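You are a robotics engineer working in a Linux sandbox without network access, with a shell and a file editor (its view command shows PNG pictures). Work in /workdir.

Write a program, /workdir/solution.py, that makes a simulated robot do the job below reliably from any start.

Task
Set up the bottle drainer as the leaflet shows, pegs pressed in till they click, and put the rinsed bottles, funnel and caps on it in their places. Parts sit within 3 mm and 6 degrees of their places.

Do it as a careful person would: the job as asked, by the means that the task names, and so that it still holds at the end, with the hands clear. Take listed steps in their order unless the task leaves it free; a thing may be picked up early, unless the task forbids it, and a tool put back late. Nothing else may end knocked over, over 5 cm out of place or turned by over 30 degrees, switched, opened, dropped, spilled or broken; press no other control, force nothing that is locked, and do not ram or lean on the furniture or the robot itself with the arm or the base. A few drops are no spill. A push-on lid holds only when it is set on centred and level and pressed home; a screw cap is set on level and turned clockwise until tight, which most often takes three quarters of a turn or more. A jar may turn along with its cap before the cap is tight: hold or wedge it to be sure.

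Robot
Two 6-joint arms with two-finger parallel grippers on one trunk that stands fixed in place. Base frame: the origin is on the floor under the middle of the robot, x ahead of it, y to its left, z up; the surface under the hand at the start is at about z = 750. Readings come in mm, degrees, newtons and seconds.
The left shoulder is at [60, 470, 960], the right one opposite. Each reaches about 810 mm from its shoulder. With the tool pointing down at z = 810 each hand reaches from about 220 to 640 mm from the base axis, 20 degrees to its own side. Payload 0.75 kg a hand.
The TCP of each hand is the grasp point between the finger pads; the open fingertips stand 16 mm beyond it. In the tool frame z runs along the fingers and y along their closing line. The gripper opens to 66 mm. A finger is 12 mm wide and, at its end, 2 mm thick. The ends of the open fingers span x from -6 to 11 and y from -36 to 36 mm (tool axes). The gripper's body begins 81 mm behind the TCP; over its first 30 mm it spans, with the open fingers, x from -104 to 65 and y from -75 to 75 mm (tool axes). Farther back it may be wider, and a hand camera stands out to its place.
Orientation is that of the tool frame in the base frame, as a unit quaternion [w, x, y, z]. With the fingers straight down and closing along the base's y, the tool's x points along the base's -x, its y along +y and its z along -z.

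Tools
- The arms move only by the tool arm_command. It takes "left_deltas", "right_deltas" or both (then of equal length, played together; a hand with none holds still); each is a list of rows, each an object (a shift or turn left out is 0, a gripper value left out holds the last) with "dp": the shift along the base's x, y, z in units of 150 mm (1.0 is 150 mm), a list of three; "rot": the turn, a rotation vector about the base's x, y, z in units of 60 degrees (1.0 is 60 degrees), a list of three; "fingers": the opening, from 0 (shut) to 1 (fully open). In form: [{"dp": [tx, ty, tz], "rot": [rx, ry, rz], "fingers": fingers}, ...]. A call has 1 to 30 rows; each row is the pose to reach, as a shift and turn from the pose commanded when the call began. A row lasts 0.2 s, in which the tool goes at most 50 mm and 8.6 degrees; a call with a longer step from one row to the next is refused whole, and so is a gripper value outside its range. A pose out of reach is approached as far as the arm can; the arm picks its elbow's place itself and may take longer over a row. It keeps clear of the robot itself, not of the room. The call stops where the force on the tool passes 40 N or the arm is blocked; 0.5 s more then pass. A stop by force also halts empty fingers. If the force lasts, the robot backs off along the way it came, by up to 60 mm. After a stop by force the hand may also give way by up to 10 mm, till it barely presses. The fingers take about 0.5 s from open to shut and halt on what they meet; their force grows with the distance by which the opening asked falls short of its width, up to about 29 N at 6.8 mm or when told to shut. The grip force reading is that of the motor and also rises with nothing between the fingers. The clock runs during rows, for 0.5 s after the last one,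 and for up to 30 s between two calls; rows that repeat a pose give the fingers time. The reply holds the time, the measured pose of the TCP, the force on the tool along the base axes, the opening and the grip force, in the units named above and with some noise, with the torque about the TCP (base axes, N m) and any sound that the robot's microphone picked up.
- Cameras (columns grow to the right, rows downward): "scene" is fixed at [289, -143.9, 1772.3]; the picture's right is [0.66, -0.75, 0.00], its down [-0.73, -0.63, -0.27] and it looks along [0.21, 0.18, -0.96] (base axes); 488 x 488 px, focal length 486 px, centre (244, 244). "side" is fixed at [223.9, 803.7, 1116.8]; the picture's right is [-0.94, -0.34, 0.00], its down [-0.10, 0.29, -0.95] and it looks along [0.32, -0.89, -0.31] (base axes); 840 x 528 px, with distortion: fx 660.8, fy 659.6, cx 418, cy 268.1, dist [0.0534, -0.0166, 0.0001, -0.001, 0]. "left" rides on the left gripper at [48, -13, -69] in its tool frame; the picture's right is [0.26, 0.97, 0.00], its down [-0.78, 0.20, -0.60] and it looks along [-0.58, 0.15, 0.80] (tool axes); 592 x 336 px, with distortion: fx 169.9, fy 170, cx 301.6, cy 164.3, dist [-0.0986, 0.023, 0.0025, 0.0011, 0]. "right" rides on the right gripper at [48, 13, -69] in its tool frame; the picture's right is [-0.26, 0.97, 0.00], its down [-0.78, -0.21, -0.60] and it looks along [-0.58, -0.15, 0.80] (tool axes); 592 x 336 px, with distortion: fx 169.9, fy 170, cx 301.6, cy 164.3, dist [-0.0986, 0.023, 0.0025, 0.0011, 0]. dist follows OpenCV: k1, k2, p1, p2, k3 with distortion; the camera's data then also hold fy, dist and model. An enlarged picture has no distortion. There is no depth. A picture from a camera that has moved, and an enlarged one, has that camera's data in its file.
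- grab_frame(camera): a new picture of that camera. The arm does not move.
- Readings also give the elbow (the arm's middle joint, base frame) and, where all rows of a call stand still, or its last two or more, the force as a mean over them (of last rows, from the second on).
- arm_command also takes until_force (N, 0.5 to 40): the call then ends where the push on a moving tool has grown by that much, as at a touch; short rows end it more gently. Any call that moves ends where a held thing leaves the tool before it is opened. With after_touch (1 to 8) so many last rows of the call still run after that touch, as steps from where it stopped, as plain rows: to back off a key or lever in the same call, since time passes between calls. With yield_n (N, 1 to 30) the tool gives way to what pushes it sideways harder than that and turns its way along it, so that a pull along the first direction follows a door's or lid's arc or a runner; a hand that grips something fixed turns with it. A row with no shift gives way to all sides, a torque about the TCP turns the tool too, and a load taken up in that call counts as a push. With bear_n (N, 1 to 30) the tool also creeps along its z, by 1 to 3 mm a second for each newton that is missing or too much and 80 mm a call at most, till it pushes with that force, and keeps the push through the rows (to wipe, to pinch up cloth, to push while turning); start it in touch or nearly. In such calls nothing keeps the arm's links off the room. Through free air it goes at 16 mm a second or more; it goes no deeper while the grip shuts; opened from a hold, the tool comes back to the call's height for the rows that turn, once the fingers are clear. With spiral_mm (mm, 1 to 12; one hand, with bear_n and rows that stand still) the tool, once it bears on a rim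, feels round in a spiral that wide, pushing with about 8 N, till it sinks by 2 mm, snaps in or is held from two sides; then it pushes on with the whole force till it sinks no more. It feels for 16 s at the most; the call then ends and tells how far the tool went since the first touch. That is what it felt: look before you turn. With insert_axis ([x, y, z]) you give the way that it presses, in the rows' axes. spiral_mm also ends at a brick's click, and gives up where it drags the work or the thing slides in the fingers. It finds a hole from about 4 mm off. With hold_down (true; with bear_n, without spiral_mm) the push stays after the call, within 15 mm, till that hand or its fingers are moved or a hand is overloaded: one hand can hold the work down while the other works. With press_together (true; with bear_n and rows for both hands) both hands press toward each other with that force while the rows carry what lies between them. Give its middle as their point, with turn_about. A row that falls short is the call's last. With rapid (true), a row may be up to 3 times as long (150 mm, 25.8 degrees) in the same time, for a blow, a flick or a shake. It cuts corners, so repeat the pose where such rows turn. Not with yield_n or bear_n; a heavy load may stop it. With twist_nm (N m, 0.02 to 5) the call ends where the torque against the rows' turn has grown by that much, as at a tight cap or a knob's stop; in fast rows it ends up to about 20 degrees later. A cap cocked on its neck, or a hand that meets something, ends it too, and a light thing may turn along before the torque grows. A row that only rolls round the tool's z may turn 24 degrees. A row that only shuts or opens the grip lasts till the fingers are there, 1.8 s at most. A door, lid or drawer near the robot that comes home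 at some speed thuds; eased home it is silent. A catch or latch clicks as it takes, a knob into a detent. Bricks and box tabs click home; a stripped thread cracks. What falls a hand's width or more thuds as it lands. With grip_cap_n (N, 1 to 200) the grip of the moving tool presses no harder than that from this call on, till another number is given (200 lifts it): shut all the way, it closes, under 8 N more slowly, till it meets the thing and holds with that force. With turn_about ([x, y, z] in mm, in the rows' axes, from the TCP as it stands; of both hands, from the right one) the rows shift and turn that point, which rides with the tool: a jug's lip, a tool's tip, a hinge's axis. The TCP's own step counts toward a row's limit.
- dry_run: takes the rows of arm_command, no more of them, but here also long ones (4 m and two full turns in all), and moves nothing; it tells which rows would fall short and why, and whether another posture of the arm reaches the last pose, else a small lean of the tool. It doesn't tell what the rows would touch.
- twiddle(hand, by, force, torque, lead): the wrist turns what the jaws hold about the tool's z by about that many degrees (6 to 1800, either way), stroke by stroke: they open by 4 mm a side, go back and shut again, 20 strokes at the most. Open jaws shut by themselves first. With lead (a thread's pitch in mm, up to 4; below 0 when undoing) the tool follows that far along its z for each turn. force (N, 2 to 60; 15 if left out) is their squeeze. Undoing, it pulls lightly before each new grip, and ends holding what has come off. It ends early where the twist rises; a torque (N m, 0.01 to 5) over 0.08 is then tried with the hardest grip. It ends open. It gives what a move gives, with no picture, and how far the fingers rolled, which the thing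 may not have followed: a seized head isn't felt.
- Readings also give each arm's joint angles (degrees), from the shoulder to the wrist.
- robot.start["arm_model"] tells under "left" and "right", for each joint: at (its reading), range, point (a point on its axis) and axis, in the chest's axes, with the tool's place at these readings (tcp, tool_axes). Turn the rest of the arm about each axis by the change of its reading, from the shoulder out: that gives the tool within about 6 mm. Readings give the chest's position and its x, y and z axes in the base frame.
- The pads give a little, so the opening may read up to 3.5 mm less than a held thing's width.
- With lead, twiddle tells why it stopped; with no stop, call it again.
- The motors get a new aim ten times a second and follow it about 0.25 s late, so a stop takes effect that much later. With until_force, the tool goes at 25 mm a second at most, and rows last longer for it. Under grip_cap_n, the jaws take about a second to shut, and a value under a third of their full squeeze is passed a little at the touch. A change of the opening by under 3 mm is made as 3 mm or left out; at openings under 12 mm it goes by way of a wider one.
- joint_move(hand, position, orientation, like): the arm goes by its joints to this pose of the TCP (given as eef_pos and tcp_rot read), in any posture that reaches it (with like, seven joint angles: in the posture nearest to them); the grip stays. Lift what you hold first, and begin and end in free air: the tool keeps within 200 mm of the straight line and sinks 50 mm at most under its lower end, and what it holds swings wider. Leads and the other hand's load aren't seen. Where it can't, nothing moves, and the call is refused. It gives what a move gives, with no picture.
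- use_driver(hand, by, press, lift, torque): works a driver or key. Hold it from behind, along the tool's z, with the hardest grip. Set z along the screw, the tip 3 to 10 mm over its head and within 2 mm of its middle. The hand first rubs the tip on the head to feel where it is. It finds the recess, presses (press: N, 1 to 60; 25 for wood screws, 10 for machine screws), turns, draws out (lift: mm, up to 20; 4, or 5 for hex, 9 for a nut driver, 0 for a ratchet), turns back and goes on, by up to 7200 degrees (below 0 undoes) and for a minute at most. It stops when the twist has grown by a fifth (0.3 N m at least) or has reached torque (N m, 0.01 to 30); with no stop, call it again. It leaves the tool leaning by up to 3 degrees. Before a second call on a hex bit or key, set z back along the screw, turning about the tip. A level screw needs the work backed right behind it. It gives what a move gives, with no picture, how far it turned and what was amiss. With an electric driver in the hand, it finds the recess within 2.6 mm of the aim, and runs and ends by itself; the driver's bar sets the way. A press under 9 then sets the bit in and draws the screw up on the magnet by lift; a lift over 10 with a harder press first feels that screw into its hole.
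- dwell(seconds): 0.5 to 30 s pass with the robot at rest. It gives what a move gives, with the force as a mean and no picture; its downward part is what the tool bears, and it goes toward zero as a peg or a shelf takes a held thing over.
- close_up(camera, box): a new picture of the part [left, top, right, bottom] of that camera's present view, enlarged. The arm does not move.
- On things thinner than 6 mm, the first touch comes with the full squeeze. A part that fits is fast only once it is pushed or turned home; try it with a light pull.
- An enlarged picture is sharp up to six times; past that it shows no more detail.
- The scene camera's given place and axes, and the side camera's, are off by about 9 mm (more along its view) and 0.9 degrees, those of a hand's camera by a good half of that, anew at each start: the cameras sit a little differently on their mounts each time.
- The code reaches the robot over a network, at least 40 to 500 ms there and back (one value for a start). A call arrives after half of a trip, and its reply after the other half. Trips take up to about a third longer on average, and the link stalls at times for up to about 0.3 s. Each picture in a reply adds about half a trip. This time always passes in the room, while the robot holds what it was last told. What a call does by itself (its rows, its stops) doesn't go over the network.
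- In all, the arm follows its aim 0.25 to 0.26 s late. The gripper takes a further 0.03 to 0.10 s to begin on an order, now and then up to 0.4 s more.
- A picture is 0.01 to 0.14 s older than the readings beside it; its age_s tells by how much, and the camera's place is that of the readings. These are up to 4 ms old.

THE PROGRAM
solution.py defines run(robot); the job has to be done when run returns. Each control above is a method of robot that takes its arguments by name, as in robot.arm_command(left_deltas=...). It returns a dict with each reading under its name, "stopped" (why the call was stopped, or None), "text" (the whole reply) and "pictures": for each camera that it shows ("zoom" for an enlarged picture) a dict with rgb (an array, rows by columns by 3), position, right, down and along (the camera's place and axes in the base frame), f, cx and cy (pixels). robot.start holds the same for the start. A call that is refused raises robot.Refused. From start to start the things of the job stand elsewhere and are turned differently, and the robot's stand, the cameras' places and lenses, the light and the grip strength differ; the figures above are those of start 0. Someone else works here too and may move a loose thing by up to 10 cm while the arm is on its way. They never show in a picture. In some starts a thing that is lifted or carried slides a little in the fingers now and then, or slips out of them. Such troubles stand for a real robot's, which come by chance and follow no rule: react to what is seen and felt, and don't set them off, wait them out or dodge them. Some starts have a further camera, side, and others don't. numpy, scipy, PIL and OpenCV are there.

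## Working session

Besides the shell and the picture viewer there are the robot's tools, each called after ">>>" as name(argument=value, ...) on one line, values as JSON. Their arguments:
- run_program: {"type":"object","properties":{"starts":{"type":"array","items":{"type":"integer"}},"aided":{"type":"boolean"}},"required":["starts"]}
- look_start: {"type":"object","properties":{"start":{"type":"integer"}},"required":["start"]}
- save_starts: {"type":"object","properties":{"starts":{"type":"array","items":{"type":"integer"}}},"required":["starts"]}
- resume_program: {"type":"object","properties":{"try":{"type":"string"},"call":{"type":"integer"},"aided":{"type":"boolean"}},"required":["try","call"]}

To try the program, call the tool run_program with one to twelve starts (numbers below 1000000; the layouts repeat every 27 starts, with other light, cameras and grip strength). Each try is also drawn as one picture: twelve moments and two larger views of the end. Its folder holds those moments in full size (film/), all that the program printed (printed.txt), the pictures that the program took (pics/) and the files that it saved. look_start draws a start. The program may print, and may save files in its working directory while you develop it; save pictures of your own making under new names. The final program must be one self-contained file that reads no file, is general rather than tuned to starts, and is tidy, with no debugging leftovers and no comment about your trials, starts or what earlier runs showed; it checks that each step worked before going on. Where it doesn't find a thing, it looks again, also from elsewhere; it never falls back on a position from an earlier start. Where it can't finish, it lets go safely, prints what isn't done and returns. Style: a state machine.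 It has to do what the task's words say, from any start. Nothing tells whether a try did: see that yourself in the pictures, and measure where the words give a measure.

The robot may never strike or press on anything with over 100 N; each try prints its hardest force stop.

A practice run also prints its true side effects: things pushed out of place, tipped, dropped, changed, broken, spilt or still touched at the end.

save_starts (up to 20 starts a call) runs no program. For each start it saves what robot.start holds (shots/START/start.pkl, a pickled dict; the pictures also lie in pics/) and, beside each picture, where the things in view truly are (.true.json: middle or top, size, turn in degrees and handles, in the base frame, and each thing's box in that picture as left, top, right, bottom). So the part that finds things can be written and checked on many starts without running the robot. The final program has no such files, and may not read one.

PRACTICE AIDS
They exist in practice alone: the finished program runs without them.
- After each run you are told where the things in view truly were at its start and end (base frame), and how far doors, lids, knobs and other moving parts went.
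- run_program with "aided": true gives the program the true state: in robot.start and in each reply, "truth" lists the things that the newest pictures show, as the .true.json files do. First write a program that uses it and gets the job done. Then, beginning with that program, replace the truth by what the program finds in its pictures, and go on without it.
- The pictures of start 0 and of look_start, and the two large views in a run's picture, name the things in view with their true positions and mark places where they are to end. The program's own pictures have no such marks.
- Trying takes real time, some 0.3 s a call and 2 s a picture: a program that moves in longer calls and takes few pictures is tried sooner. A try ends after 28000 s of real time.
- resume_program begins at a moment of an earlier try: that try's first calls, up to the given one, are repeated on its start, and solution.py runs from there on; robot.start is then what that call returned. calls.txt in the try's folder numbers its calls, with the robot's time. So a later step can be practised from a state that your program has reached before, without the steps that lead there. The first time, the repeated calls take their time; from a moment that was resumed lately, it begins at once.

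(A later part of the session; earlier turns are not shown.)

```bash
cd /workdir; cat src/g_job.py
```

```text
# ---------------------------------------------------------------- the job

STRAIGHT_DOWN = np.array([0, 0, -1.0])
END_FOR_END = shift(0, 0, CAP.top) @ spin(X, 180)
SLANT = .55, -.5, -.67                                          # of the left camera's sight for an overview
HAUNTS = [(-20, 0), (-170, 0), (0, 290), (-150, 290), (0, -290), (-150, -290)]      # from the drainer's middle
MOST_TRIES, MOST_TROUBLES, MOST_REVIEWS = 8, 40, 3
WELL_SET, TOLERANCE, AMISS = np.array([(1.9, 3.6), (3, 6), (3.4, 5.3)])     # mm and degrees


def above(height):
    return shift(0, 0, height)


class Job:
    """The state machine. Each state is a method that returns the next one."""

    def __init__(self, robot):
        self.arms = self.right, self.left = Arm(robot, 'right'), Arm(robot, 'left')
        self.right.partner, self.left.partner = self.left, self.right
        self.room = Room(leaflet())
        self.eyes = Eyes(robot, self.arms, self.room)
        self.thing = self.arm = None
        self.calibrated, self.too_far, self.drop = False, False, 0.0
        self.troubles = self.reviews = self.blind_looks = 0
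        self.lost_at = np.zeros(2)

    # ---- getting about

    def parking(self, arm):
        return arm.joints(shift(250, 590 * arm.side, 1090) @ aimed(0, 0))

    def park(self, arm):
        if np.abs(arm.q - self.parking(arm)).max() > 5:
            arm.trim = np.zeros(6)
            arm.follow(route(self.room, arm, self.parking(arm))[0] + [self.parking(arm)])

    def way_to(self, arm, q, opening=None, ahead=()):
        """Waypoints to a posture; an idle hand makes room for it and for the postures ahead."""
        if not np.isfinite(q).all():
            raise Trouble(f'the {arm.name} arm cannot reach there')
        path, spare = route(self.room, arm, q, opening)
        near = min(gap_between(arm.balls(posture), arm.partner.balls()) for posture in (q, *ahead))
        if (spare < 0 or near < 30) and not arm.partner.held:
            self.park(arm.partner)
            path, spare = route(self.room, arm, q, opening)
        if spare < -20:
            raise Trouble(f'there is no free way for the {arm.name} arm')
        arm.trim = np.zeros(6)
        return path

    def travel(self, arm, q, opening=None):
        arm.follow(self.way_to(arm, q, opening) + [q] * 3, opening)

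    def approach(self, arm, tool, goal, opening=None):
        """Travels to a pose and comes to rest there, ready to go on toward a goal."""
        path = self.way_to(arm, arm.joints(tool), opening, arm.joints(between(tool, goal, 2)))
        onward = at(goal) - at(tool)
        arm.settle(tool, 15 * onward / norm(onward), rounds=1, path=path, opening=opening)

    def station(self, watcher, postures):
        """Takes an idle hand to the first of some postures to which the way is free."""
        for q in postures[:8]:
            if np.abs(q - watcher.q).max() < 4:
                return
            path, spare = route(self.room, watcher, q, OPEN)
            if spare >= 0:
                return watcher.follow(path + [q] * 3, OPEN)
        self.park(watcher)

    # ---- handling

    def close_on(self, arm, pose, grip):
        """Slides the fingers round the thing and closes them, which brings it to the middle between them."""
        thing, tool = self.thing, pose @ grip
        arm.engaged = thing.shape
        arm.steer(tool @ shift(0, 0, -30))
        arm.steer(tool)
        if at(inv(tool) @ arm.tool())[Z] < -1.5:
            arm.steer(tool)
        if norm(at(arm.tool()) - at(tool)) > 7:
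            raise Trouble(f'the fingers do not get round the {thing.name}')
        if not arm.close(thing.shape):
            raise Trouble(f'the fingers did not close on the {thing.name}')
        arm.held, arm.grip = thing, twist(untwist(inv(arm.tool()) @ tool) * [1, 0, 1, 0, 1, 0]) @ inv(grip)
        self.arm, thing.pose, thing.seat, thing.slot, thing.fallen = arm, None, None, None, False

    def release(self, arm, distance=STANDOFF):
        """Opens the fingers and draws them back from what they are round."""
        arm.open(max(arm.opening, loose(arm.engaged)), rows=2)
        arm.held = arm.engaged = None
        arm.glide(-distance * arm.tool()[:3, Z])

    def place(self):
        return self.room.deck @ self.thing.place

    def tool_for(self, pose):
        """The tool's pose that gives the held thing a pose from its place."""
        return self.place() @ pose @ inv(self.arm.grip)

    def offset(self, point=(0, 0, 0), pose=np.eye(4)):
        """How far a point of the held thing is from where a pose from its place would have it."""
        return (carry(inv(self.place()) @ self.arm.load(), [point]) - carry(pose, [point]))[0]

    def regrip(self, arm, fit):
        """Takes from a fit how the thing sits in the fingers, and tells by how much it has slid."""
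        self.blind_looks = self.blind_looks + 1 if fit.support < SURE else 0
        if self.blind_looks:
            raise Trouble(f'the {self.thing.name} is not to be made out in the fingers')
        slide = self.thing.shape.apart(fit.pose, arm.load())
        arm.grip = inv(arm.tool()) @ fit.pose
        return slide

    def measure(self, spread=IN_HAND):
        """Finds where the deck is and how the thing sits in the fingers."""
        arm, thing = self.arm, self.thing
        if not arm.holds(thing.shape):
            raise Trouble(f'the {thing.name} has left the fingers')
        return self.regrip(arm, self.eyes.fit_held(self.eyes.compare(arm, thing, arm.load()), arm, spread))

    def centre(self, pose, point, within, spread=IN_HAND):
        """Brings the held thing to a pose from its place, till the pictures have a point of it right."""
        arm = self.arm
        for leeway in (1, 1, 1.3, 1.6, 2):
            miss = change(arm.tool(), self.tool_for(pose))
            if norm(miss[:3]) > 3.5 or norm(miss[3:]) > 1.2:
                arm.steer(self.tool_for(pose), 4)
            arm.creep(self.tool_for(pose), carry(arm.grip, [point])[0], .6 * within)
            if self.measure(spread) < 2.5 * leeway and norm(self.offset(point, pose)[:2]) < within * leeway:
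                return
        raise Trouble(f'the {self.thing.name} does not come to rest over its place')

    # ---- the states that prepare

    def start(self):
        for arm in self.arms:
            arm.rest_at(arm.q - [0, 12, 0, 0, 0, 0])
            arm.follow([self.parking(arm) - [0, 12, 0, 0, 0, 0], self.parking(arm)], OPEN)
        return self.survey

    def survey(self):
        """Finds the drainer, the trays and the parts in the scene camera's pictures."""
        for arm in self.arms:
            self.park(arm)
        if not self.eyes.find_drainer('scene'):
            arm = self.left if self.right.held else self.right
            self.station(arm, overlooks(self.room, arm, WORKPLACE[0], STRAIGHT_DOWN))
            if not self.eyes.find_drainer(arm.name):
                raise Trouble('the drainer is not to be seen')
            self.park(arm)
        self.eyes.find_parts()
        if not self.calibrated:
            return self.calibrate
        return self.draw_near if self.too_far and self.troubles < 3 else self.choose

    def calibrate(self):
        """Each hand's camera looks at the deck from several postures, which shows its arm's errors."""
        eyes, room, sightings, deck = self.eyes, self.room, [], self.room.deck
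        for arm in self.arms:
            self.park(arm.partner)
            q, _ = lookouts(room, arm, at(deck), (230, 290, 360), 42)
            postures, count = telling_postures(arm, q[self.troubles::self.troubles + 1], deck, 6), 0
            for posture in postures:
                self.travel(arm, posture, OPEN)
                doubt = 18 if count > 1 else 45
                view = eyes.look(arm.name, around(DRAINER, deck, doubt))
                fit = eyes.search_deck(view, deck, at(deck), (doubt + 10,) * 2, yaw(deck) + np.arange(-8, 9, 4),
                                       [20, 20, 15, 4, 4, 5])
                if fit.support > .85:
                    doubts = fit.doubts + np.diag([.3, .3, .3, .05, .05, .05]) ** 2
                    sightings.append((arm, arm.q, inv(view.pose) @ fit.pose, np.linalg.cholesky(inv(doubts)).T))
                    deck, misses = fit_errors(self.arms, sightings, deck)
                    count += 1
                elif len(postures) < 11:
                    postures.append(posture)
            if count < 4 or (misses > 5 + 2 * self.troubles).sum() > 1:
                raise Trouble(f'the {arm.name} camera did not see the drainer well')
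        correction = deck @ inv(room.deck)
        eyes.scene = correction @ eyes.scene
        room.move(correction)
        self.calibrated, self.too_far = True, room.deck[X, 3] + max(room.deck[Y, 3], 0) > 550
        return self.survey

    def draw_near(self):
        """Pulls a drainer that stands at the end of the arms' reach a little nearer, by its front wall."""
        arm, room = self.right, self.room
        tilts, rolls = grid([15, 22, 30, 38, 45], [0, 180]).T
        tools = shift(np.outer(8.5 * np.sin(np.radians(tilts)) - 5.5, [0, 0, 1])) @ aimed(90, tilts, rolls)
        tools = room.deck @ shift(-93, 0, 0) @ tools @ shift(-1.5, 0, -16)
        tool = tools[np.argmin(strain(arm.joints(above(LIFT) @ tools)) + tilts / 100)]
        self.approach(arm, above(LIFT) @ tool, tool, 26)
        arm.settle(above(LIFT) @ tool, 12 * STRAIGHT_DOWN)
        arm.engaged = DRAINER
        arm.steer(tool)
        if not arm.close(DRAINER):
            raise Trouble('the fingers did not close on the wall of the drainer')
        self.too_far = False
        arm.glide(-44 * room.deck[:3, X], pace=4)
        arm.ease()
        self.release(arm)
        return self.survey

    # ---- the states that bring a part

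    def choose(self):
        """Goes on with the first part of the leaflet that is not in its place."""
        if self.arm and self.arm.held:
            spent = self.thing.tries >= MOST_TRIES or self.troubles >= MOST_TROUBLES
            return self.relay if spent or self.blind_looks > 2 else self.align
        due = [thing for thing in self.room.things if not thing.done and thing.tries < MOST_TRIES
               and (thing.base is None or thing.base.done) and self.troubles < MOST_TROUBLES]
        self.thing = due[0] if due else None
        if self.thing is None:
            return self.review if self.reviews < MOST_REVIEWS else self.finish
        if self.thing.seat is not None:
            return self.fetch
        self.room.allot(self.thing)
        return self.seek if self.thing.fallen or self.thing.tries > 2 and self.thing.slot is None else self.fetch

    def seek(self):
        """Looks from three sides for a thing that has fallen, first where it is likeliest to be."""
        thing, room = self.thing, self.room
        guess, thing.pose = thing.pose, None
        spots = [] if guess is None else [carry(guess, [thing.shape.middle])[0, :2]]
        spots += sorted(room.centre + HAUNTS, key=lambda spot: norm(spot - self.lost_at))
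        for spot in spots:
            for arm in self.arms:
                self.station(arm, overlooks(room, arm, spot, np.multiply(SLANT, [1, arm.side, 1])))
            thing.pose, guess = self.eyes.find_fallen(thing, spot, guess), None
            if thing.pose is not None:
                room.make_way(thing)
                return self.fetch
        raise Trouble(f'the {thing.name} is not to be seen')

    def fetch(self):
        """Looks at the thing from close by, takes it and lifts it."""
        thing, room = self.thing, self.room
        guess, lift = room.pose(thing), LIFT if thing.seat is None else hover_height(thing) + 8
        (_, arm, grip, _), passing = room.fetching(self.arms, thing)
        self.approach(arm, guess @ grip @ shift(0, 0, -STANDOFF), guess @ grip, roomy(thing.shape))
        view = self.eyes.look(arm.name, around(thing.shape, guess, 12))
        fit = self.eyes.fit_loose([view], thing, guess)
        if fit.support < SURE:
            thing.seat, thing.slot = None, None if thing.tries else thing.slot
            raise Trouble(f'the {thing.name} is not where it was')
        if thing.shape is CAP and upturned(view, fit.pose):
            thing.pose, thing.seat, thing.tries = fit.pose @ END_FOR_END, None, thing.tries + 1
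            return self.fetch if thing.tries < MOST_TRIES else self.choose
        if thing.slot is not None:
            room.move_holder(at(fit.pose) - at(guess))
        if room.wedged(thing.shape, fit.pose):
            thing.tries = MOST_TRIES
            raise Trouble(f'the {thing.name} is jammed on the rim of its tray')
        self.close_on(arm, fit.pose, grip)
        arm.glide([0, 0, lift])
        return self.passing() if passing else self.align

    def passing(self):
        """The state that leads to another grip."""
        finals = [move for arm in self.arms for move in self.room.final_grips(arm, self.thing)]
        in_the_air, by_table = regrip_costs(self.thing, Move(0, self.arm, inv(self.arm.grip)), finals)
        return self.hand_over if in_the_air < by_table else self.relay

    def hand_over(self):
        """One hand gives the thing to the other in the air."""
        thing, giver, taker = self.thing, self.arm, self.arm.partner
        first = Move(0, giver, inv(giver.grip))
        seconds = second_grips(thing.shape, first, self.room.final_grips(taker, thing))
        pose, grip = self.room.meeting(thing, first, seconds[:8])
        self.travel(giver, giver.joints(pose @ first.grip))
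        tool = giver.load() @ grip
        self.approach(taker, tool @ shift(0, 0, -2 * STANDOFF), tool, roomy(thing.shape))
        taker.steer(giver.load() @ grip @ shift(0, 0, -STANDOFF), 10)
        views = [self.eyes.look(arm.name, around(thing.shape, giver.load(), 12)) for arm in (giver, taker)]
        views[0].doubt, views[1].doubt = (.3, .1), ARMS_APART
        fit = self.eyes.fit_held(views, giver)
        if self.regrip(giver, fit) > 12:
            raise Trouble(f'the {thing.name} has slid in the fingers')
        self.close_on(taker, fit.last, grip)
        self.release(giver, 2 * STANDOFF)
        return self.align

    def relay(self):
        """Lays the thing on a free spot, for either hand to take it anew."""
        arm, thing = self.arm, self.thing
        tool, rest = self.room.relay(arm)
        self.approach(arm, above(LIFT) @ tool, tool)
        arm.settle(above(LIFT) @ tool, 12 * STRAIGHT_DOWN)
        arm.steer(tool)
        thing.pose, thing.relayed, thing.tries = rest, True, thing.tries + 1
        thing.fallen, self.blind_looks = self.blind_looks > 0, 0
        self.release(arm)
        return self.choose

    # ---- the states that set a part

    def align(self):
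        """Brings the held thing to rest straight over its place."""
        arm, thing, room = self.arm, self.thing, self.room
        shape, hover = thing.shape, hover_height(thing)
        cost, _, grip, self.drop = room.sets(arm, thing, inv(arm.grip)[None])[0]
        if not np.isfinite(cost):
            thing.tries += 1
            return self.passing() if thing.tries % 3 else self.relay
        arm.grip = inv(grip)
        ways = np.array([self.tool_for(above(height)) for height in (hover + 12, hover / 2, self.drop)])
        self.approach(arm, ways[0], ways[-1])
        axis = carry(ways @ arm.grip, np.outer(np.linspace(0, shape.top, 4), [0, 0, 1]))
        self.station(arm.partner, outposts(room, arm, ways, axis))
        if self.measure() > 12:
            raise Trouble(f'the {thing.name} has slid in the fingers')
        if shape is RAIL:
            return self.lay
        self.centre(above(hover), [0, 0, shape.corners[:, Z].min()], 1.0 if shape.kind == 'peg' else 2.0)
        return self.press if shape.kind == 'peg' else self.lower

    def press(self):
        """Presses a peg home, till it is heard to snap in.

        The tip goes in on the shoulder's side of the hole, since a trailing elbow and a touch both turn it outward.
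        """
        arm, thing = self.arm, self.thing
        arm.sounds, point = '', at(self.place())
        inward = (at(arm.shoulder) - point) * [1, 1, 0]
        entry = shift(inward / norm(inward) * (.7 - .4 * arm.way[2])) @ self.tool_for(above(12))
        aims = arm.commands(np.r_[arm.line(arm.tool(), entry, 2), arm.line(entry, self.tool_for(above(4)), 3)])
        arm.push(np.r_[aims, aims[[-1] * 3]], point, [0] * len(aims) + [2, 3, 3])
        entered = self.offset()[Z] < 9.5
        for forces in ([6, 8, 10, 12, 12], [14, 16, 16], [18, 20, 22, 22]) if entered else ():
            if 'snap' not in arm.sounds:
                arm.push(aims[-1], point, forces)
        arm.ease()
        if 'snap' not in arm.sounds:
            raise Trouble(f'the {thing.name} did not snap in')
        thing.clicked = True
        return self.let_go

    def lay(self):
        """Lets the rail down into its trough, a corner first."""
        arm, way = self.arm, rail_way(self.arm.side)
        self.centre(way[0], [0, 0, 0], 1.2)
        arm.steer(self.tool_for(way[1]), 3)
        tools = self.tool_for(way)
        lines = [arm.line(first, second, 2) for first, second in zip(tools[1:], tools[2:])]
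        arm.follow(np.concatenate([np.r_[line, line[-1:]] for line in lines]))
        arm.push(arm.aim, at(self.place()), [1, 2, 3, 3])
        seated = self.offset()[Z] < 3.5
        arm.ease()
        if not seated:
            raise Trouble(f'the {self.thing.name} did not go down into its trough')
        return self.let_go

    def lower(self):
        """Brings a bottle, the funnel or a cap down over its peg or stud."""
        arm, thing, hover = self.arm, self.thing, hover_height(self.thing)
        for height in (hover - 24, self.drop + 40, self.drop + 12) if thing.shape is not CAP else ():
            if self.drop < height < self.offset()[Z] - 2:
                arm.steer(self.tool_for(above(height)))
                if thing.shape.kind == 'bottle' and height == hover - 24:
                    self.measure()
                if self.offset()[Z] > height + 7 or norm(self.offset()[:2]) > 7:
                    raise Trouble(f'the {thing.name} did not go down over its peg')
        return self.set_down

    def set_down(self):
        """The last millimetres: nothing guides a bottle or a cap, so it is centred by sight."""
        arm, thing = self.arm, self.thing
        if thing.shape is CAP:
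            self.centre(above(3), [0, 0, thing.shape.top], 1.0)
        elif thing.shape is not FUNNEL:
            self.centre(above(4), [0, 0, thing.shape.top], 1.0, STEADY)
        if self.offset()[Z] > self.drop + 4.5:
            arm.steer(self.tool_for(above(self.drop + 2)))
        if self.offset()[Z] > self.drop + 7:
            raise Trouble(f'the {thing.name} did not go down into its place')
        return self.let_go

    def let_go(self):
        arm, thing = self.arm, self.thing
        off = level(inv(self.place()) @ arm.load(), 0)
        thing.seat = thing.place @ (off if thing.shape.soft else np.eye(4))
        self.release(arm)
        return self.check

    def check(self):
        """Looks at how the thing sits, now that it is let go."""
        thing, room = self.thing, self.room
        thing.done = thing.clicked
        views = self.eyes.compare(self.arm, thing, room.pose(thing))
        fit = self.eyes.fit_seated(views, thing)
        if fit.support < SURE:
            if thing.clicked:
                return self.choose
            thing.seat = None
            raise Trouble(f'the {thing.name} is not in its place')
        thing.seat = inv(room.deck) @ fit.pose
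        leeway = max(ramp(thing.tries, 2, 6), {'funnel': 1, 'peg': .3, 'rail': .3}.get(thing.shape.kind, 0))
        if thing.within(WELL_SET + leeway * (TOLERANCE - WELL_SET)):
            thing.done = True
            return self.choose
        thing.tries += 1
        if thing.clicked:
            return self.straighten if thing.tries < 4 else self.choose
        return self.adjust if thing.shape.soft and thing.miss()[0] < 14 and thing.tries < MOST_TRIES else self.choose

    def adjust(self):
        """Takes a bottle or cap that sits askew once more, without lifting it off its peg or stud."""
        arm, thing = self.arm, self.thing
        self.close_on(arm, self.room.pose(thing), inv(arm.grip))
        arm.glide([0, 0, 6], 3)
        if thing.shape is not CAP:
            arm.steer(self.tool_for(above(10)), 3)
            arm.steer(self.tool_for(above(hover_height(thing) - 30)))
        self.measure()
        return self.lower

    def straighten(self):
        """Takes a peg that leans in its hole by its tip and stands it upright."""
        arm, grip = self.arm, inv(self.arm.grip)
        self.close_on(arm, self.room.pose(self.thing), above(self.thing.shape.top - 13 - grip[Z, 3]) @ grip)
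        self.measure()
        arm.creep(self.tool_for(np.eye(4)), [0, 0, 0], .5)
        return self.let_go

    # ---- the states that end

    def review(self):
        """Looks over the drainer from both sides, for a part that has been shifted since it was set."""
        room, eyes = self.room, self.eyes
        self.reviews += 1
        for arm in self.arms:
            self.station(arm, overlooks(room, arm, at(room.deck), np.multiply(SLANT, [1, arm.side, 1])))
        views = eyes.compare(self.right, room.things[0], room.deck @ room.things[0].place)
        tops = [thing for thing in room.things if thing.done and not thing.clicked and thing.shape is not RAIL]
        for thing in tops:
            fit = eyes.fit_seated(views, thing)
            if fit.support > .75:
                thing.seat = inv(room.deck) @ fit.pose
                thing.done = thing.within(AMISS)
            elif fit.support < .5 and fit.seen > 40:
                thing.seat, thing.done, thing.tries = None, False, thing.tries + 1
        return self.finish if all(thing.done for thing in tops) else self.survey

    def recover(self):
        """After a step that failed: frees the hands, then looks anew."""
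        arm, thing = self.arm, self.thing
        self.troubles += 1
        if thing:
            thing.tries += 1
        if arm:
            self.lost_at = at(arm.tool())[:2]
        for hand in self.arms:
            hand.rest_at(hand.q - give(hand.q)[0])
            if hand.engaged and not (hand is arm and hand.held and not thing.clicked and hand.close(thing.shape)):
                self.release(hand)
        if thing and thing.clicked and thing.seat is None:
            thing.seat = thing.place
        found = self.room.deck is not None and self.eyes.find_drainer('scene')
        if not (arm and arm.held):
            return self.survey
        offset, hover = self.offset(), hover_height(thing)
        if norm(offset[:2]) < 60 and offset[Z] < hover + 5:
            arm.glide([0, 0, hover + 12 - offset[Z]])
        return self.choose if found and thing.tries % 3 else self.survey

    def finish(self):
        for arm in self.arms:
            if arm.engaged:
                self.release(arm)
            self.park(arm)


def run(robot):
    job = Job(robot)
    state, failures = job.start, 0
    while state and failures < MOST_TROUBLES + 10:
        try:
            state = state()
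        except (Trouble, robot.Refused) as trouble:
            print(f'{state.__name__}: {trouble}')
            failures += 1
            state = job.recover if failures < MOST_TROUBLES + 6 else job.finish
    undone = [thing.name for thing in job.room.things if not thing.done]
    print('Not done: ' + ', '.join(undone) if undone else 'The drainer is set up and loaded.')
```

```bash
cd /workdir; cat src/e_plan.py
```

```text
# ---------------------------------------------------------------- planning

def clearances(solids, balls):
    """Each ball's distance from the nearest solid, up to 40 mm."""
    gaps = np.full(balls.shape[:-1], 40.0)
    flat, out = balls.reshape(-1, 4), gaps.reshape(-1)
    for solid in solids if len(flat) else ():
        size = np.abs(solid.pose[:3, :3]) @ solid.half + 40
        near = np.flatnonzero(np.abs(flat[:, Z] - solid.pose[Z, 3]) < size[Z] + flat[:, 3])
        near = near[(np.abs(flat[near, :2] - at(solid.pose)[:2]) < size[:2] + flat[near, 3:]).all(1)]
        out[near] = np.minimum(out[near], solid.distance(flat[near, :3]) - flat[near, 3])
    return gaps


def gap_between(balls, others):
    apart = cdist(balls.reshape(-1, 4)[:, :3], others[:, :3]) - others[:, 3]
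    return (apart.min(-1).reshape(balls.shape[:-1]) - balls[..., 3]).min(-1)


def strain(q):
    """A cost of postures that are stretched or near a limit; it soars past one."""
    room = np.nan_to_num(np.minimum(q - LIMITS[:, 0], LIMITS[:, 1] - q), nan=-9)
    cost = ramp(room, np.array([10, 12, 25, 15, 20, 12]), 0) ** 2 * [1, 1, 2, 1, 1, 1] + 4 * np.maximum(-room, 0)
    return np.where((room > -4).all(-1), cost.sum(-1), np.inf)


def crowding(gaps, least, plenty):
    """A cost of narrow gaps; it soars under the least one."""
    cost = 3 * ramp(gaps, plenty, least) ** 2 + 4 * np.maximum(least - gaps, 0)
    return np.where(gaps > least - 4, cost, np.inf)


def rate(arm, ways, opening, solids):
    """The cost of each row of tool poses, from the arm's strain and the hand's room."""
    q = arm.joints(ways)
    cost = strain(q).max(-1) + np.nan_to_num(np.ptp(q, axis=-2).max(-1) / 60) ** 2
    good = np.isfinite(cost)
    if good.any():
        gaps = clearances(solids, arm.balls(q[good], opening, load=False)).min(-2)
        tips = np.flatnonzero(hand_balls(arm.side, opening)[:, Z] > -10)
        cost[good] += crowding(gaps[:, tips].min(-1), 0, 4) + crowding(np.delete(gaps, tips, -1).min(-1), 2, 14)
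    return cost


def stooping(arm, tools):
    """A rough cost of tool poses just over the table."""
    return strain(arm.joints(tools)) + 12 * ramp(tools[..., Z, Z], -.7, -.2) ** 2


def grips(shape):
    """Poses of the tool in a thing's frame, with the cost of carrying and of setting the thing so."""
    top, rolls = shape.top, [0, 180]
    if shape.kind == 'peg':
        ideal, setting = 45, np.r_[grid([38, 50], [35, 45, 52, 60, 68], [0], [4]), grid([44], [60, 68], [0], [12.5])]
        carrying = np.r_[grid([top - 14], [0, 25, 45, 65], rolls, [4]),
                         grid([20, top / 2 + 10, top - 24], [55, 70, 90, 110, 125], rolls, [12.5])]
    elif shape.kind == 'rail':
        ideal, setting, carrying = 25, grid([24], [0, 15, 25, 35, 45], rolls, [9]), np.zeros((0, 4))
    elif shape.kind == 'cap':
        ideal, setting = 25, np.r_[grid([12], [0, 15, 25, 35, 42, 48], rolls, [8]), grid([15.4], [0, 10], rolls, [14])]
        carrying = np.r_[grid([9], [60, 90], rolls, [6]), grid([5], [140, 160, 180], rolls, [12])]
    elif shape.kind == 'funnel':
        ideal, setting = 30, grid([48, 59], [10, 20, 30, 40, 50, 60, 75], rolls, [7])
        carrying = np.r_[grid([56], [0, 90], rolls, [7]), grid([48, 58], [50, 70, 90, 110], rolls, [12])]
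    else:
        ideal, setting = 60, grid(top - np.array([14, 26, 45]), [35, 45, 55, 65, 75, 90], rolls, [5])
        carrying = np.r_[grid([36, 48], [70, 90, 110, 125], rolls, [5]), grid([top - 14], [110, 140, 180], rolls, [5]),
                         grid([36, top - 20], [90], rolls, [13.5])]
    height, tilt, roll, depth = np.r_[setting, carrying].T
    poses = shift(np.outer(height, [0, 0, 1])) @ aimed(FACET if shape.kind == 'bottle' else 0, tilt, roll)
    poses = poses @ shift(np.outer(depth, [0, 0, -1]) - [1.5, 0, 0])
    body = hand_balls(1, shape.width + 6)
    gaps = clearances(shape.solids, carry_balls(poses, body[body[:, Z] < -50])).min(-1)
    to_carry = crowding(gaps, 2, 8) + (depth > 10) * 1.5 + (depth > 13) * 3
    to_set = np.where(np.arange(len(poses)) < len(setting), ((tilt - ideal) / 40) ** 2 + roll / 360, np.inf)
    fit = gaps > 2
    return poses[fit], to_carry[fit], to_set[fit]


def attitudes(shape, fallen=False):
    """The ways in which a thing rests on a plane: the steadiest one, or all in which it may lie after a fall."""
    tilts = {'peg': [92], 'funnel': [0, 108], 'cap': [0, 90], 'rail': [0], 'bottle': [-90, 180]}[shape.kind]
    rests = [spin(Y, tilt) for tilt in tilts] + [spin(X, 90)] * (shape.kind == 'bottle')
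    poses = []
    for rest in rests if fallen else rests[:1]:
        rest = shift(0, 0, -(carry_balls(rest, shape.balls) @ UNDERSIDE)[:, Z].min()) @ rest
        upright = shape.round and abs(rest[Z, Z]) > .99
        poses.append(spin(Z, np.arange(1 if upright else 30) * 12.0) @ rest)
    return np.concatenate(poses)


def roomy(shape):
    """The opening with which the fingers go around a thing."""
    return min(OPEN, shape.width + (10 if shape.kind == 'cap' else 16))


def loose(shape):
    """The opening with which the fingers let a thing go."""
    return shape.width + {'cap': 7, 'bottle': 14, 'drainer': 15}.get(shape.kind, 10)


def hover_height(thing):
    """How far above its place a thing is clear of what it goes on or into."""
    if thing.shape.kind in ('bottle', 'funnel'):
        return thing.base.shape.top - thing.place[Z, 3] + 10
    return {'peg': 17.0, 'rail': 14.0, 'cap': 20.0}[thing.shape.kind]


def rail_way(side):
    """Poses of the rail from its place, for the arm on one side.

    The corner farthest from the shoulder dips into the trough first. The rail then slides against the trough's end
    and its side, which square it, and is laid flat.
    """
    out = np.array([1, -side, 1])
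    corner = out * [16.8, 109.8, 0]
    x, y, z, roll, pitch = np.transpose([(-3, -3, 13, 8, 1.2), (-3, -3, 3.5, 8, 1.2), (-3, 3, 3.5, 8, 1.2),
                                         (-3, 2.5, 3, 8, 0), (3, 1.5, 3, 8, 0), (2.5, 1.5, 2, 0, 0)])
    return shift(corner + out * np.c_[x, y, z]) @ spin(X, side * pitch) @ spin(Y, roll) @ shift(-corner)


STANDOFF, LIFT, REGRIP_COST = 45.0, 30.0, 2.5
FACET = 5.5                                    # off its wide axis, a bottle has flats that lie well on the pads
LINE_OF_SIGHT = np.array([-.15, 0, .989])      # of a hand's camera past the fingers, in the tool frame
SHOULDER_UP = -np.eye(6)[1]
UNDERSIDE = np.r_[np.eye(3), [[0, 0, -1]]]     # takes balls to their lowest points
SPOUT_DROPS = (2.0, 12.0, 24.0, 36.0, 48.0)
Move = namedtuple('Move', 'cost arm grip drop', defaults=(0.0,))     # grip: the tool's pose in the thing's frame


def cheapest(moves):
    return min(moves, key=lambda move: move.cost)


class Room:
    """Where things stand, and what the arms can do there."""

    def __init__(self, things):
        self.things, self.deck, self.centre, self.trays, self.backdrop = things, None, None, [], []
        self.furniture = [block((100, 1100), (-900, 900), (600, TABLE)), block((-300, 165), (-700, 700), (600, 835))]

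    def pose(self, thing, deck=None):
        return thing.pose if thing.seat is None else (self.deck if deck is None else deck) @ thing.seat

    def move(self, correction):
        self.deck = correction @ self.deck
        self.centre = at(self.deck)[:2]
        for solids in (self.trays, self.backdrop):
            solids[:] = [solid.placed(correction) for solid in solids]
        for thing in self.things:
            thing.pose = None if thing.pose is None else correction @ thing.pose

    def move_holder(self, offset):
        """Shifts the pegs in the holder by as much as one of them was found to be off."""
        for thing in self.things:
            if thing.slot is not None:
                thing.pose = shift(*offset[:2], 0) @ thing.pose

    def add_tray(self, shape, pose):
        x, y = shape.corners.max(0)[:2]
        self.trays += [solid.placed(level(pose, 0)) for solid in open_box(x, y, 4, TABLE, TRAY, TRAY_RIM)]

    def add_backdrop(self, tray):
        """The leaflet behind the drainer and the basket behind the parts tray, as near as they may stand."""
        x, y = self.centre
        front = max([tray[X, 3] + 127] + [thing.pose[X, 3] + 28 for thing in self.things
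                                          if thing.shape is CAP and thing.pose is not None])
        self.backdrop = [block((0, 60), (-170, 340), (0, 290)).placed(shift(x + 118, y, TABLE) @ spin(Y, 22)),
                         block((front, front + 350), (y - 450, y - 165), (TABLE, TABLE + 85))]

    def admits(self, shape, poses):
        """Whether a thing can be at some poses; the backdrop may stand farther back than is reckoned with."""
        balls = carry_balls(poses, shape.balls)
        return ((clearances(self.furniture + self.stands(), balls).min(-1) > -7)
                & (np.median(clearances(self.backdrop, balls - [50, 0, 0, 0]), -1) > -7))

    def make_way(self, thing):
        """Takes the backdrop to stand behind a thing that has fallen just within it."""
        balls = carry_balls(thing.pose, thing.shape.balls)
        for k, solid in enumerate(self.backdrop):
            farther = [solid.placed(shift(back, 0, 0)) for back in range(0, 46, 3)]
            self.backdrop[k] = next((each for each in farther if clearances([each], balls).min() > -3), solid)

    def stands(self):
        """The trays and the drainer."""
        drainer = [] if self.deck is None else open_box(98, 128, 3, TABLE - DECK, 0, 5)
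        return self.trays + [solid.placed(self.deck) for solid in drainer]

    def solids(self, *leaving_out):
        return self.furniture + self.backdrop + self.stands() + [
            solid.placed(self.pose(thing)) for thing in self.things
            if thing not in leaving_out and self.pose(thing) is not None for solid in thing.shape.solids]

    def floor(self, point):
        """The height of the table, tray or deck under a point."""
        heights = np.array([TABLE, TRAY, DECK])
        probes = np.c_[np.tile(point[:2], (3, 1)), heights - 1.5, np.zeros(3)]
        return heights[clearances(self.stands(), probes) < 0].max(initial=TABLE)

    def wedged(self, shape, pose):
        """Whether a cap is jammed down over a tray's rim, so that the tray would come along with it."""
        if shape is not CAP or pose is None or pose[Z, Z] < .98 or pose[Z, 3] > TRAY + 4:
            return False
        return clearances(self.trays, np.array([[*at(pose)[:2], TRAY_RIM - 2, 0]]))[0] < 5

    def allot(self, thing):
        """Gives a place one of the like loose parts: one that may lie in the way, else the one most in the open."""
        def rank(part):
            urgent = (part.fallen or part.slot is None and part.shape is not CAP) and thing.tries < 4
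            return not self.wedged(part.shape, part.pose), urgent, -np.inf if part.pose is None else part.pose[Y, 3]
        best = max((part for part in self.things
                    if part.shape is thing.shape and part.colour == thing.colour and part.seat is None), key=rank)
        for key in ('pose', 'slot', 'relayed', 'fallen'):
            vars(thing)[key], vars(best)[key] = vars(best)[key], vars(thing)[key]

    def takes(self, arm, thing, poses, where=None):
        """For each grip, the best way to take a thing from where it is, or from elsewhere; retries differ."""
        poses = thing.shape.turns @ poses[:, None]
        tools = (self.pose(thing) if where is None else where) @ poses
        ways = [tools @ shift(0, 0, -STANDOFF), tools @ shift(0, 0, -18), tools, shift(0, 0, LIFT) @ tools]
        cost = rate(arm, np.stack(ways, 2), roomy(thing.shape), self.solids(thing))
        closing = np.concatenate([hand_balls(arm.side, opening)
                                  for opening in np.linspace(thing.shape.width, roomy(thing.shape), 4)])
        rims = clearances(self.stands(), carry_balls(tools, closing[closing[:, Z] > 0])).min(-1)
        cost += 30 * ramp(rims, .3, -1)
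        cost += np.random.default_rng(thing.tries).random(cost.shape) * np.clip(thing.tries - 1, 0, 2)
        return [Move(row.min(), arm, turned_grips[row.argmin()]) for turned_grips, row in zip(poses, cost)]

    def sets(self, arm, thing, poses):
        """For each grip, the best way to set a thing in its place."""
        poses, solids, moves = thing.shape.turns @ poses[:, None], self.solids(thing), []
        for drop in SPOUT_DROPS if thing.shape is FUNNEL else (0.0,):
            place = shift(0, 0, drop) @ self.deck @ thing.place
            ways = [shift(0, 0, height) @ place @ poses for height in np.linspace(0, hover_height(thing) - drop, 4)]
            ways += [place @ poses @ shift(0, 0, -back) for back in (STANDOFF / 2, STANDOFF)]
            ways += [place @ rail_way(arm.side)[-2] @ poses] if thing.shape is RAIL else []
            cost = rate(arm, np.stack(ways, 2), loose(thing.shape), solids) + drop / 12
            moves.append([Move(row.min(), arm, turned_grips[row.argmin()], drop)
                          for turned_grips, row in zip(poses, cost)])
        return [cheapest(choices) for choices in zip(*moves)]

    def final_grips(self, arm, thing):
        """The grips with which an arm can set a thing, the best first."""
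        poses, to_carry, to_set = grips(thing.shape)
        fit = np.isfinite(to_set)
        moves = [Move(move.cost + cost, arm, pose) for move, pose, cost
                 in zip(self.sets(arm, thing, poses[fit]), poses[fit], (to_carry + to_set)[fit])]
        return sorted((move for move in moves if np.isfinite(move.cost)), key=lambda move: move.cost)

    def fetching(self, arms, thing):
        """The best way to take a thing, and whether it has to be gripped anew then."""
        poses, to_carry, _ = grips(thing.shape)
        finals = [move for arm in arms for move in self.final_grips(arm, thing)]
        direct, passed = [Move(np.inf, None, None)], [Move(np.inf, None, None)]
        for arm in arms:
            moves = [move for move in finals if move.arm is arm]
            takes = self.takes(arm, thing, np.array([move.grip for move in moves])) if moves else []
            direct += [take._replace(cost=take.cost + move.cost) for take, move in zip(takes, moves)]
        if finals and cheapest(finals).cost + REGRIP_COST < cheapest(direct).cost:
            takes = [take._replace(cost=take.cost + cost)
                     for arm in arms for take, cost in zip(self.takes(arm, thing, poses), to_carry)]
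            for take in sorted(takes, key=lambda take: take.cost)[:36]:
                if take.cost + cheapest(finals).cost + REGRIP_COST < cheapest(direct + passed).cost:
                    passed.append(take._replace(cost=take.cost + min(regrip_costs(thing, take, finals))))
        best = cheapest(direct + passed)
        if not np.isfinite(best.cost):
            raise Trouble(f'no hand can bring the {thing.name} to its place')
        return best, best.cost < cheapest(direct).cost

    def resting_places(self, thing):
        """Poses in which a thing would lie free in a tray or on the table, which reaches as far as the trays do."""
        shape, rests = thing.shape, attitudes(thing.shape)
        front = min([self.centre[X] - 150] + [solid.pose[X, 3] + 25 for solid in self.trays])
        spots = grid(np.arange(front, self.centre[X] + 61, 21), self.centre[Y] + np.arange(-380, 341, 24), [0])
        spots[:, Z] = [self.floor(spot) for spot in spots]
        poses = shift(spots[spots[:, Z] < DECK, None] - carry(rests, [shape.middle])[:, 0] * [1, 1, 0]) @ rests
        for balls in (shape.balls[::5], shape.balls):
            poses = poses[clearances(self.solids(thing), carry_balls(shift(0, 0, 12) @ poses, balls)).min(-1) > 11.5]
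        return poses

    def relay(self, arm):
        """The tool's pose for laying down what it holds where it is easily taken anew, and how it will lie then.

        Where the hand cannot lay the thing level, it lets it go with its lowest point on the spot.
        """
        thing, shape = arm.held, arm.held.shape
        poses, solids, chance = self.resting_places(thing), self.solids(thing), np.random.default_rng(thing.tries)
        finals = [move for hand in (arm, arm.partner) for move in self.final_grips(hand, thing)[:5]]
        onward = np.full(len(poses), 12.0)
        for cost, hand, grip, _ in finals:
            onward = np.minimum(onward, cost + stooping(hand, poses[:, None] @ shape.turns @ grip).min(-1))
        for swing in (0, 15, -15, 35, -35, 60, -60):
            tools = poses[:, None] @ shape.turns @ inv(arm.grip) @ spin(Y, swing)
            cost = stooping(arm, tools) / 2 + onward[:, None] + chance.random(tools.shape[:2])
            spots, turns = np.unravel_index(np.argsort(cost, None)[:400], cost.shape)
            rests, tools = poses[spots] @ shape.turns[turns], tools[spots, turns]
            lying, held = (carry_balls(pose, shape.balls) @ UNDERSIDE for pose in (rests, tools @ arm.grip))
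            steps = (lying - held)[np.arange(len(held)), held[..., Z].argmin(-1)]
            steps[:, Z] = lying[..., Z].min(-1) - held[..., Z].min(-1) + .5
            tools = shift(steps) @ tools
            ways = np.stack([tools, shift(0, 0, LIFT) @ tools, tools @ shift(0, 0, -STANDOFF)], 1)
            cost, choices = rate(arm, ways, loose(shape), solids) / 2, []
            for k in np.argsort(cost + onward[spots])[:16]:
                taking = [move.cost + self.takes(move.arm, thing, move.grip[None], rests[k])[0].cost for move in finals]
                choices.append((cost[k] + min(taking + [12]), k))
            cost, k = min(choices, default=(np.inf, 0))
            if cost < 15:
                return tools[k], rests[k]
        raise Trouble(f'there is no spot to put the {thing.name} down')

    def meeting(self, thing, first, seconds):
        """Where in the air one hand gives a thing to the other: its pose, and the taker's grip."""
        middle = shift(-thing.shape.middle)
        attitudes = twist(np.c_[np.zeros((2500, 3)), Rotation.random(2500, 1).as_rotvec(degrees=True)])
        points = grid(self.centre[X] - [160, 100, 40], [-90, 0, 90], [1010, 1080])
        poses = (shift(points)[:, None] @ attitudes @ middle).reshape(-1, 4, 4)
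        giving = first.arm.joints(poses @ first.grip)
        cost = strain(giving) + np.abs(giving - first.arm.q).max(-1) / 150 + (poses[:, Z, 3] - 1000) / 200
        poses, cost, solids = poses[np.isfinite(cost)], cost[np.isfinite(cost)], self.solids(thing)
        backs = shift(np.outer([0, STANDOFF, 2 * STANDOFF], [0, 0, -1]))
        for second in seconds:
            ways = [move.arm.joints((poses @ move.grip)[:, None] @ backs) for move in (first, second)]
            total = cost + second.cost + sum(strain(q).max(-1) + np.ptp(q, axis=1).max(-1) / 50 for q in ways)
            for k in np.argsort(total)[:min(60, np.isfinite(total).sum())]:
                hands = [move.arm.balls(q[k], OPEN, load=False) for move, q in zip((first, second), ways)]
                hands.append(carry_balls(poses[k], thing.shape.balls))
                if (min(clearances(solids, balls).min() for balls in hands) > 35
                        and gap_between(hands[0][0, -9:], hands[1][0, -9:]) > 30):
                    return poses[k], second.grip
        raise Trouble(f'the hands cannot meet to pass the {thing.name}')


def second_grips(shape, first, moves):
    """The ways in which a second hand can grip what the first one holds, the best first."""
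    backs = shift(np.outer([0, 20, STANDOFF], [0, 0, -1]))
    holding = carry_balls(first.grip, hand_balls(first.arm.side, shape.width))
    leaving = carry_balls(first.grip @ backs, hand_balls(first.arm.side, loose(shape))).reshape(-1, 4)
    found = []
    for move in moves[:24]:
        poses = shape.turns @ move.grip
        coming = carry_balls(poses[:, None] @ backs, hand_balls(move.arm.side, roomy(shape)))
        gripping = carry_balls(poses, hand_balls(move.arm.side, shape.width))
        gaps = np.minimum(gap_between(coming, holding).min(-1), gap_between(gripping, leaving))
        found += [Move(move.cost + cost, move.arm, pose) for pose, cost in zip(poses, crowding(gaps, 2, 12))]
    return sorted(found, key=lambda move: move.cost)


def regrip_costs(thing, first, finals):
    """The costs of getting from a first grip to a final one: from hand to hand, and by way of the table."""
    shape, by_table = thing.shape, REGRIP_COST + min([move.cost for move in finals], default=0) + 6 * thing.relayed
    if shape is FUNNEL or shape is CAP and first.grip[Z, Z] < -.6:
        return np.inf, by_table + 3 * (shape is CAP)
    seconds = second_grips(shape, first, [move for move in finals if move.arm is not first.arm])
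    return REGRIP_COST + (seconds[0].cost if seconds else np.inf), by_table + (20 if shape is CAP else 3)


def exits(arm, q):
    """Costs and waypoints of getting clear from a posture: by the shoulder, straight up or straight back."""
    tool, steps = arm.tool(q), [(lift, q + lift * SHOULDER_UP) for lift in (4, 8, 13, 19, 27)]
    for far in (50, 100):
        postures = arm.joints(np.array([shift(0, 0, far) @ tool, tool @ shift(0, 0, -far)]))
        steps += [(far / 3, step) for step in postures if strain(step) < 4 and np.abs(step - q).max() < 30]
    return [(0, [])] + [(cost, [step]) for cost, step in steps]


def ways_over(arm, goal):
    """Lists of waypoints that get clear at either end, the plainest first."""
    ways = [(a + b + max(a, b) / 2, first + last) for a, first in exits(arm, arm.q) for b, last in exits(arm, goal)]
    return [waypoints for _, waypoints in sorted(ways, key=lambda way: way[0])]


def ways_round(arm, goal):
    """Lists of waypoints on which some joints move before the others."""
    start, chance = arm.q, np.random.default_rng(0)
    for _ in range(120):
        via = start + chance.integers(2, size=6) * (goal - start) + chance.normal(0, [12, 12, 15, 9, 9, 0])
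        yield [start + 8 * SHOULDER_UP] * chance.integers(2) + [np.clip(via + 15 * SHOULDER_UP, *LIMITS.T)]


def route(room, arm, goal, opening=None):
    """Waypoints to some joint angles, and the room to spare on them."""
    solids, others = room.solids(arm.held), arm.partner.balls()

    def spare(waypoints):
        corners = [arm.q] + waypoints + [goal]
        q = np.concatenate([np.linspace(a, b, 2 + int(np.abs(b - a).max() / 2)) for a, b in zip(corners, corners[1:])])
        balls = arm.balls(q, max(arm.opening, opening or 0))
        gaps = clearances(solids, balls).min(-1)
        gaps[::3] = np.minimum(gaps[::3], gap_between(balls[::3, ::3], others[::3]) - 10)
        gone = np.r_[0, np.cumsum(norm(np.diff(at(arm.tool(q)), axis=0)))]
        needed = np.minimum(25, np.minimum(gaps[0] - 3 + .2 * gone, gaps[-1] - 3 + .2 * (gone[-1] - gone)))
        return (gaps - needed).min() - 50 * (gaps.min() < min(gaps[0], 0) - 3)

    best, most = [], -np.inf
    for ways in (ways_over, ways_round):
        for waypoints in ways(arm, goal):
            best, most = max((best, most), (waypoints, spare(waypoints)), key=lambda way: way[1])
            if most >= 0:
                break
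        if most > -8 or most < -45 and not arm.partner.held:
            break
    return [q for q in best for _ in range(2)], most


def lookouts(room, arm, target, distances, lowest):
    """Postures in which a hand's camera sees a point past the fingers, and the lines of sight."""
    attitudes = aimed(*grid(np.arange(-180, 180, 20), np.arange(0, 91, 15), np.arange(-180, 180, 30)).T)
    sight = attitudes[:, :3, :3] @ LINE_OF_SIGHT
    steep = -sight[:, Z] > np.sin(np.radians(lowest))
    attitudes, sight = attitudes[steep], sight[steep]
    eyes = np.concatenate([shift(target - far * sight) @ attitudes for far in distances])
    q, sight = arm.joints(eyes @ shift(-at(arm.mount))), np.tile(sight, (len(distances), 1))
    good = strain(q) < 1.2
    good[good] = clearances(room.solids(), arm.balls(q[good], OPEN)[:, ::2]).min(-1) > 38
    return q[good], sight[good]


def in_sight(arm, q, points):
    """For each posture, the share of some points that a hand's camera has in its picture, clear of the fingers."""
    local = carry(inv(arm.camera(q)), points)
    fingers = carry_balls(inv(arm.mount), hand_balls(arm.side, OPEN))
    fingers = fingers[fingers[:, Z] > 25]
    far = norm(fingers[:, :3])
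    cosines = local / norm(local)[..., None] @ (fingers[:, :3] / far[:, None]).T
    hidden = (cosines > np.cos(np.arcsin(fingers[:, 3] / far) + .03)).any(-1)
    return ((np.abs(local[..., :2]) < local[..., Z:] * [1.4, .88]).all(-1) & ~hidden).mean(-1)


def outposts(room, worker, ways, points):
    """Postures, the best first, from which the idle hand sees the points that go with each of a worker's poses."""
    watcher, postures, every = worker.partner, worker.joints(ways), points.reshape(-1, 3)
    target = (at(room.deck) + 2 * every.mean(0)) / 3
    q, sight = lookouts(room, watcher, target, (300, 370, 440), 24)
    toward = target - at(watcher.camera())
    if 250 < norm(toward) < 480:
        q, sight = np.r_[[watcher.q], q], np.r_[[toward / norm(toward)], sight]
    own, far = every.mean(0) - at(worker.camera(postures[0])), np.abs(q - watcher.q).max(1)
    corners = carry(room.deck, grid([-98, 0, 98], [-128, 0, 128], [0]))
    cost = (strain(q) + 2.5 * (sight @ own / norm(own)) ** 2 + 6 * (sight[:, Z] + .6) ** 2
            + norm(at(watcher.camera(q)) - target) / 200 + np.minimum(far, 8 + far / 10) / 10
            - 8 * in_sight(watcher, q, every) - 3 * in_sight(watcher, q, corners))
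    q, cost = q[np.argsort(cost)[:600]], np.sort(cost)[:600]
    hands, lenses, solids = worker.balls(postures, load=False)[:, ::2], at(watcher.camera(q)), room.solids()
    for hand, marks in zip(hands, points):
        lines = marks[:, None] + np.linspace(.08, .6, 14)[:, None] * (lenses[:, None] - marks)[:, :, None]
        lines = np.concatenate([lines, np.zeros(lines.shape[:-1] + (1,))], -1)
        blocked = np.minimum(clearances(solids, lines).min(-1), gap_between(lines, hand)) < 3
        cost += 5 * blocked.mean(1) / len(ways)
    q = q[np.argsort(cost)[:200]]
    return q[gap_between(watcher.balls(q, OPEN)[:, ::2], np.r_[hands.reshape(-1, 4), worker.balls()]) > 45]


def overlooks(room, arm, spot, slant):
    """Postures, the best first, from which a hand's camera sees all round a spot of the table, at some slant."""
    target = np.r_[spot[:2], DECK + 40]
    q, sight = lookouts(room, arm, target, (280, 340, 400), 30)
    corners = target + grid([-100, 0, 100], [-130, 0, 130], [-40, 90])
    return q[np.argsort(strain(q) + 6 * norm(sight - slant) ** 2 - 8 * in_sight(arm, q, corners))]


def telling_postures(arm, q, deck, count):
    """Those among some postures whose pictures of the deck tell most about an arm's errors."""
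    loose_errors = ARM_FREEDOM * np.r_[np.ones(12), 10, 10, 1, 1, 1]
    seen = np.array([inv(arm.camera(q, arm.errors + step)) @ deck for step in .01 * np.diag(loose_errors)])
    slopes = np.moveaxis(untwist(inv(inv(arm.camera(q)) @ deck) @ seen), 0, -1) / .01
    news = np.einsum('nia,nib,i->nab', slopes, slopes, np.array([.4, .4, .6, .15, .15, .08]) ** -2.)
    known, chosen, last = np.eye(len(loose_errors)), [], arm.q
    for _ in range(count):
        gain = np.linalg.slogdet(known + news)[1] - np.abs(q - last).max(1) / 150
        known, last = known + news[gain.argmax()], q[gain.argmax()]
        chosen.append(last)
    ordered = [arm.q]
    while chosen:
        ordered.append(chosen.pop(int(np.argmin([np.abs(p - ordered[-1]).max() for p in chosen]))))
    return ordered[1:]


def fit_errors(arms, sightings, deck):
    """Fits the arms' errors and the deck's pose to the deck as their cameras saw it."""
    def unpack(values):
        errors = dict(zip(arms, values[3:].reshape(len(arms), -1) * ARM_FREEDOM))
        return errors, deck @ twist([20 * values[0], 20 * values[1], 0, 0, 0, 2 * values[2]])

    def misses(values):
        errors, pose = unpack(values)
        return np.concatenate([values] + [weight @ untwist(inv(arm.camera(q, errors[arm]) @ seen) @ pose)
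                                          for arm, q, seen, weight in sightings])
    start = np.concatenate([np.zeros(3)] + [arm.errors / ARM_FREEDOM for arm in arms])
    result = least_squares(misses, start, loss='soft_l1', f_scale=2, max_nfev=25, xtol=1e-4)
    errors, pose = unpack(result.x)
    for arm in arms:
        arm.errors = errors[arm]
    return pose, np.abs(result.fun[len(start):].reshape(-1, 6)).max(1)
```

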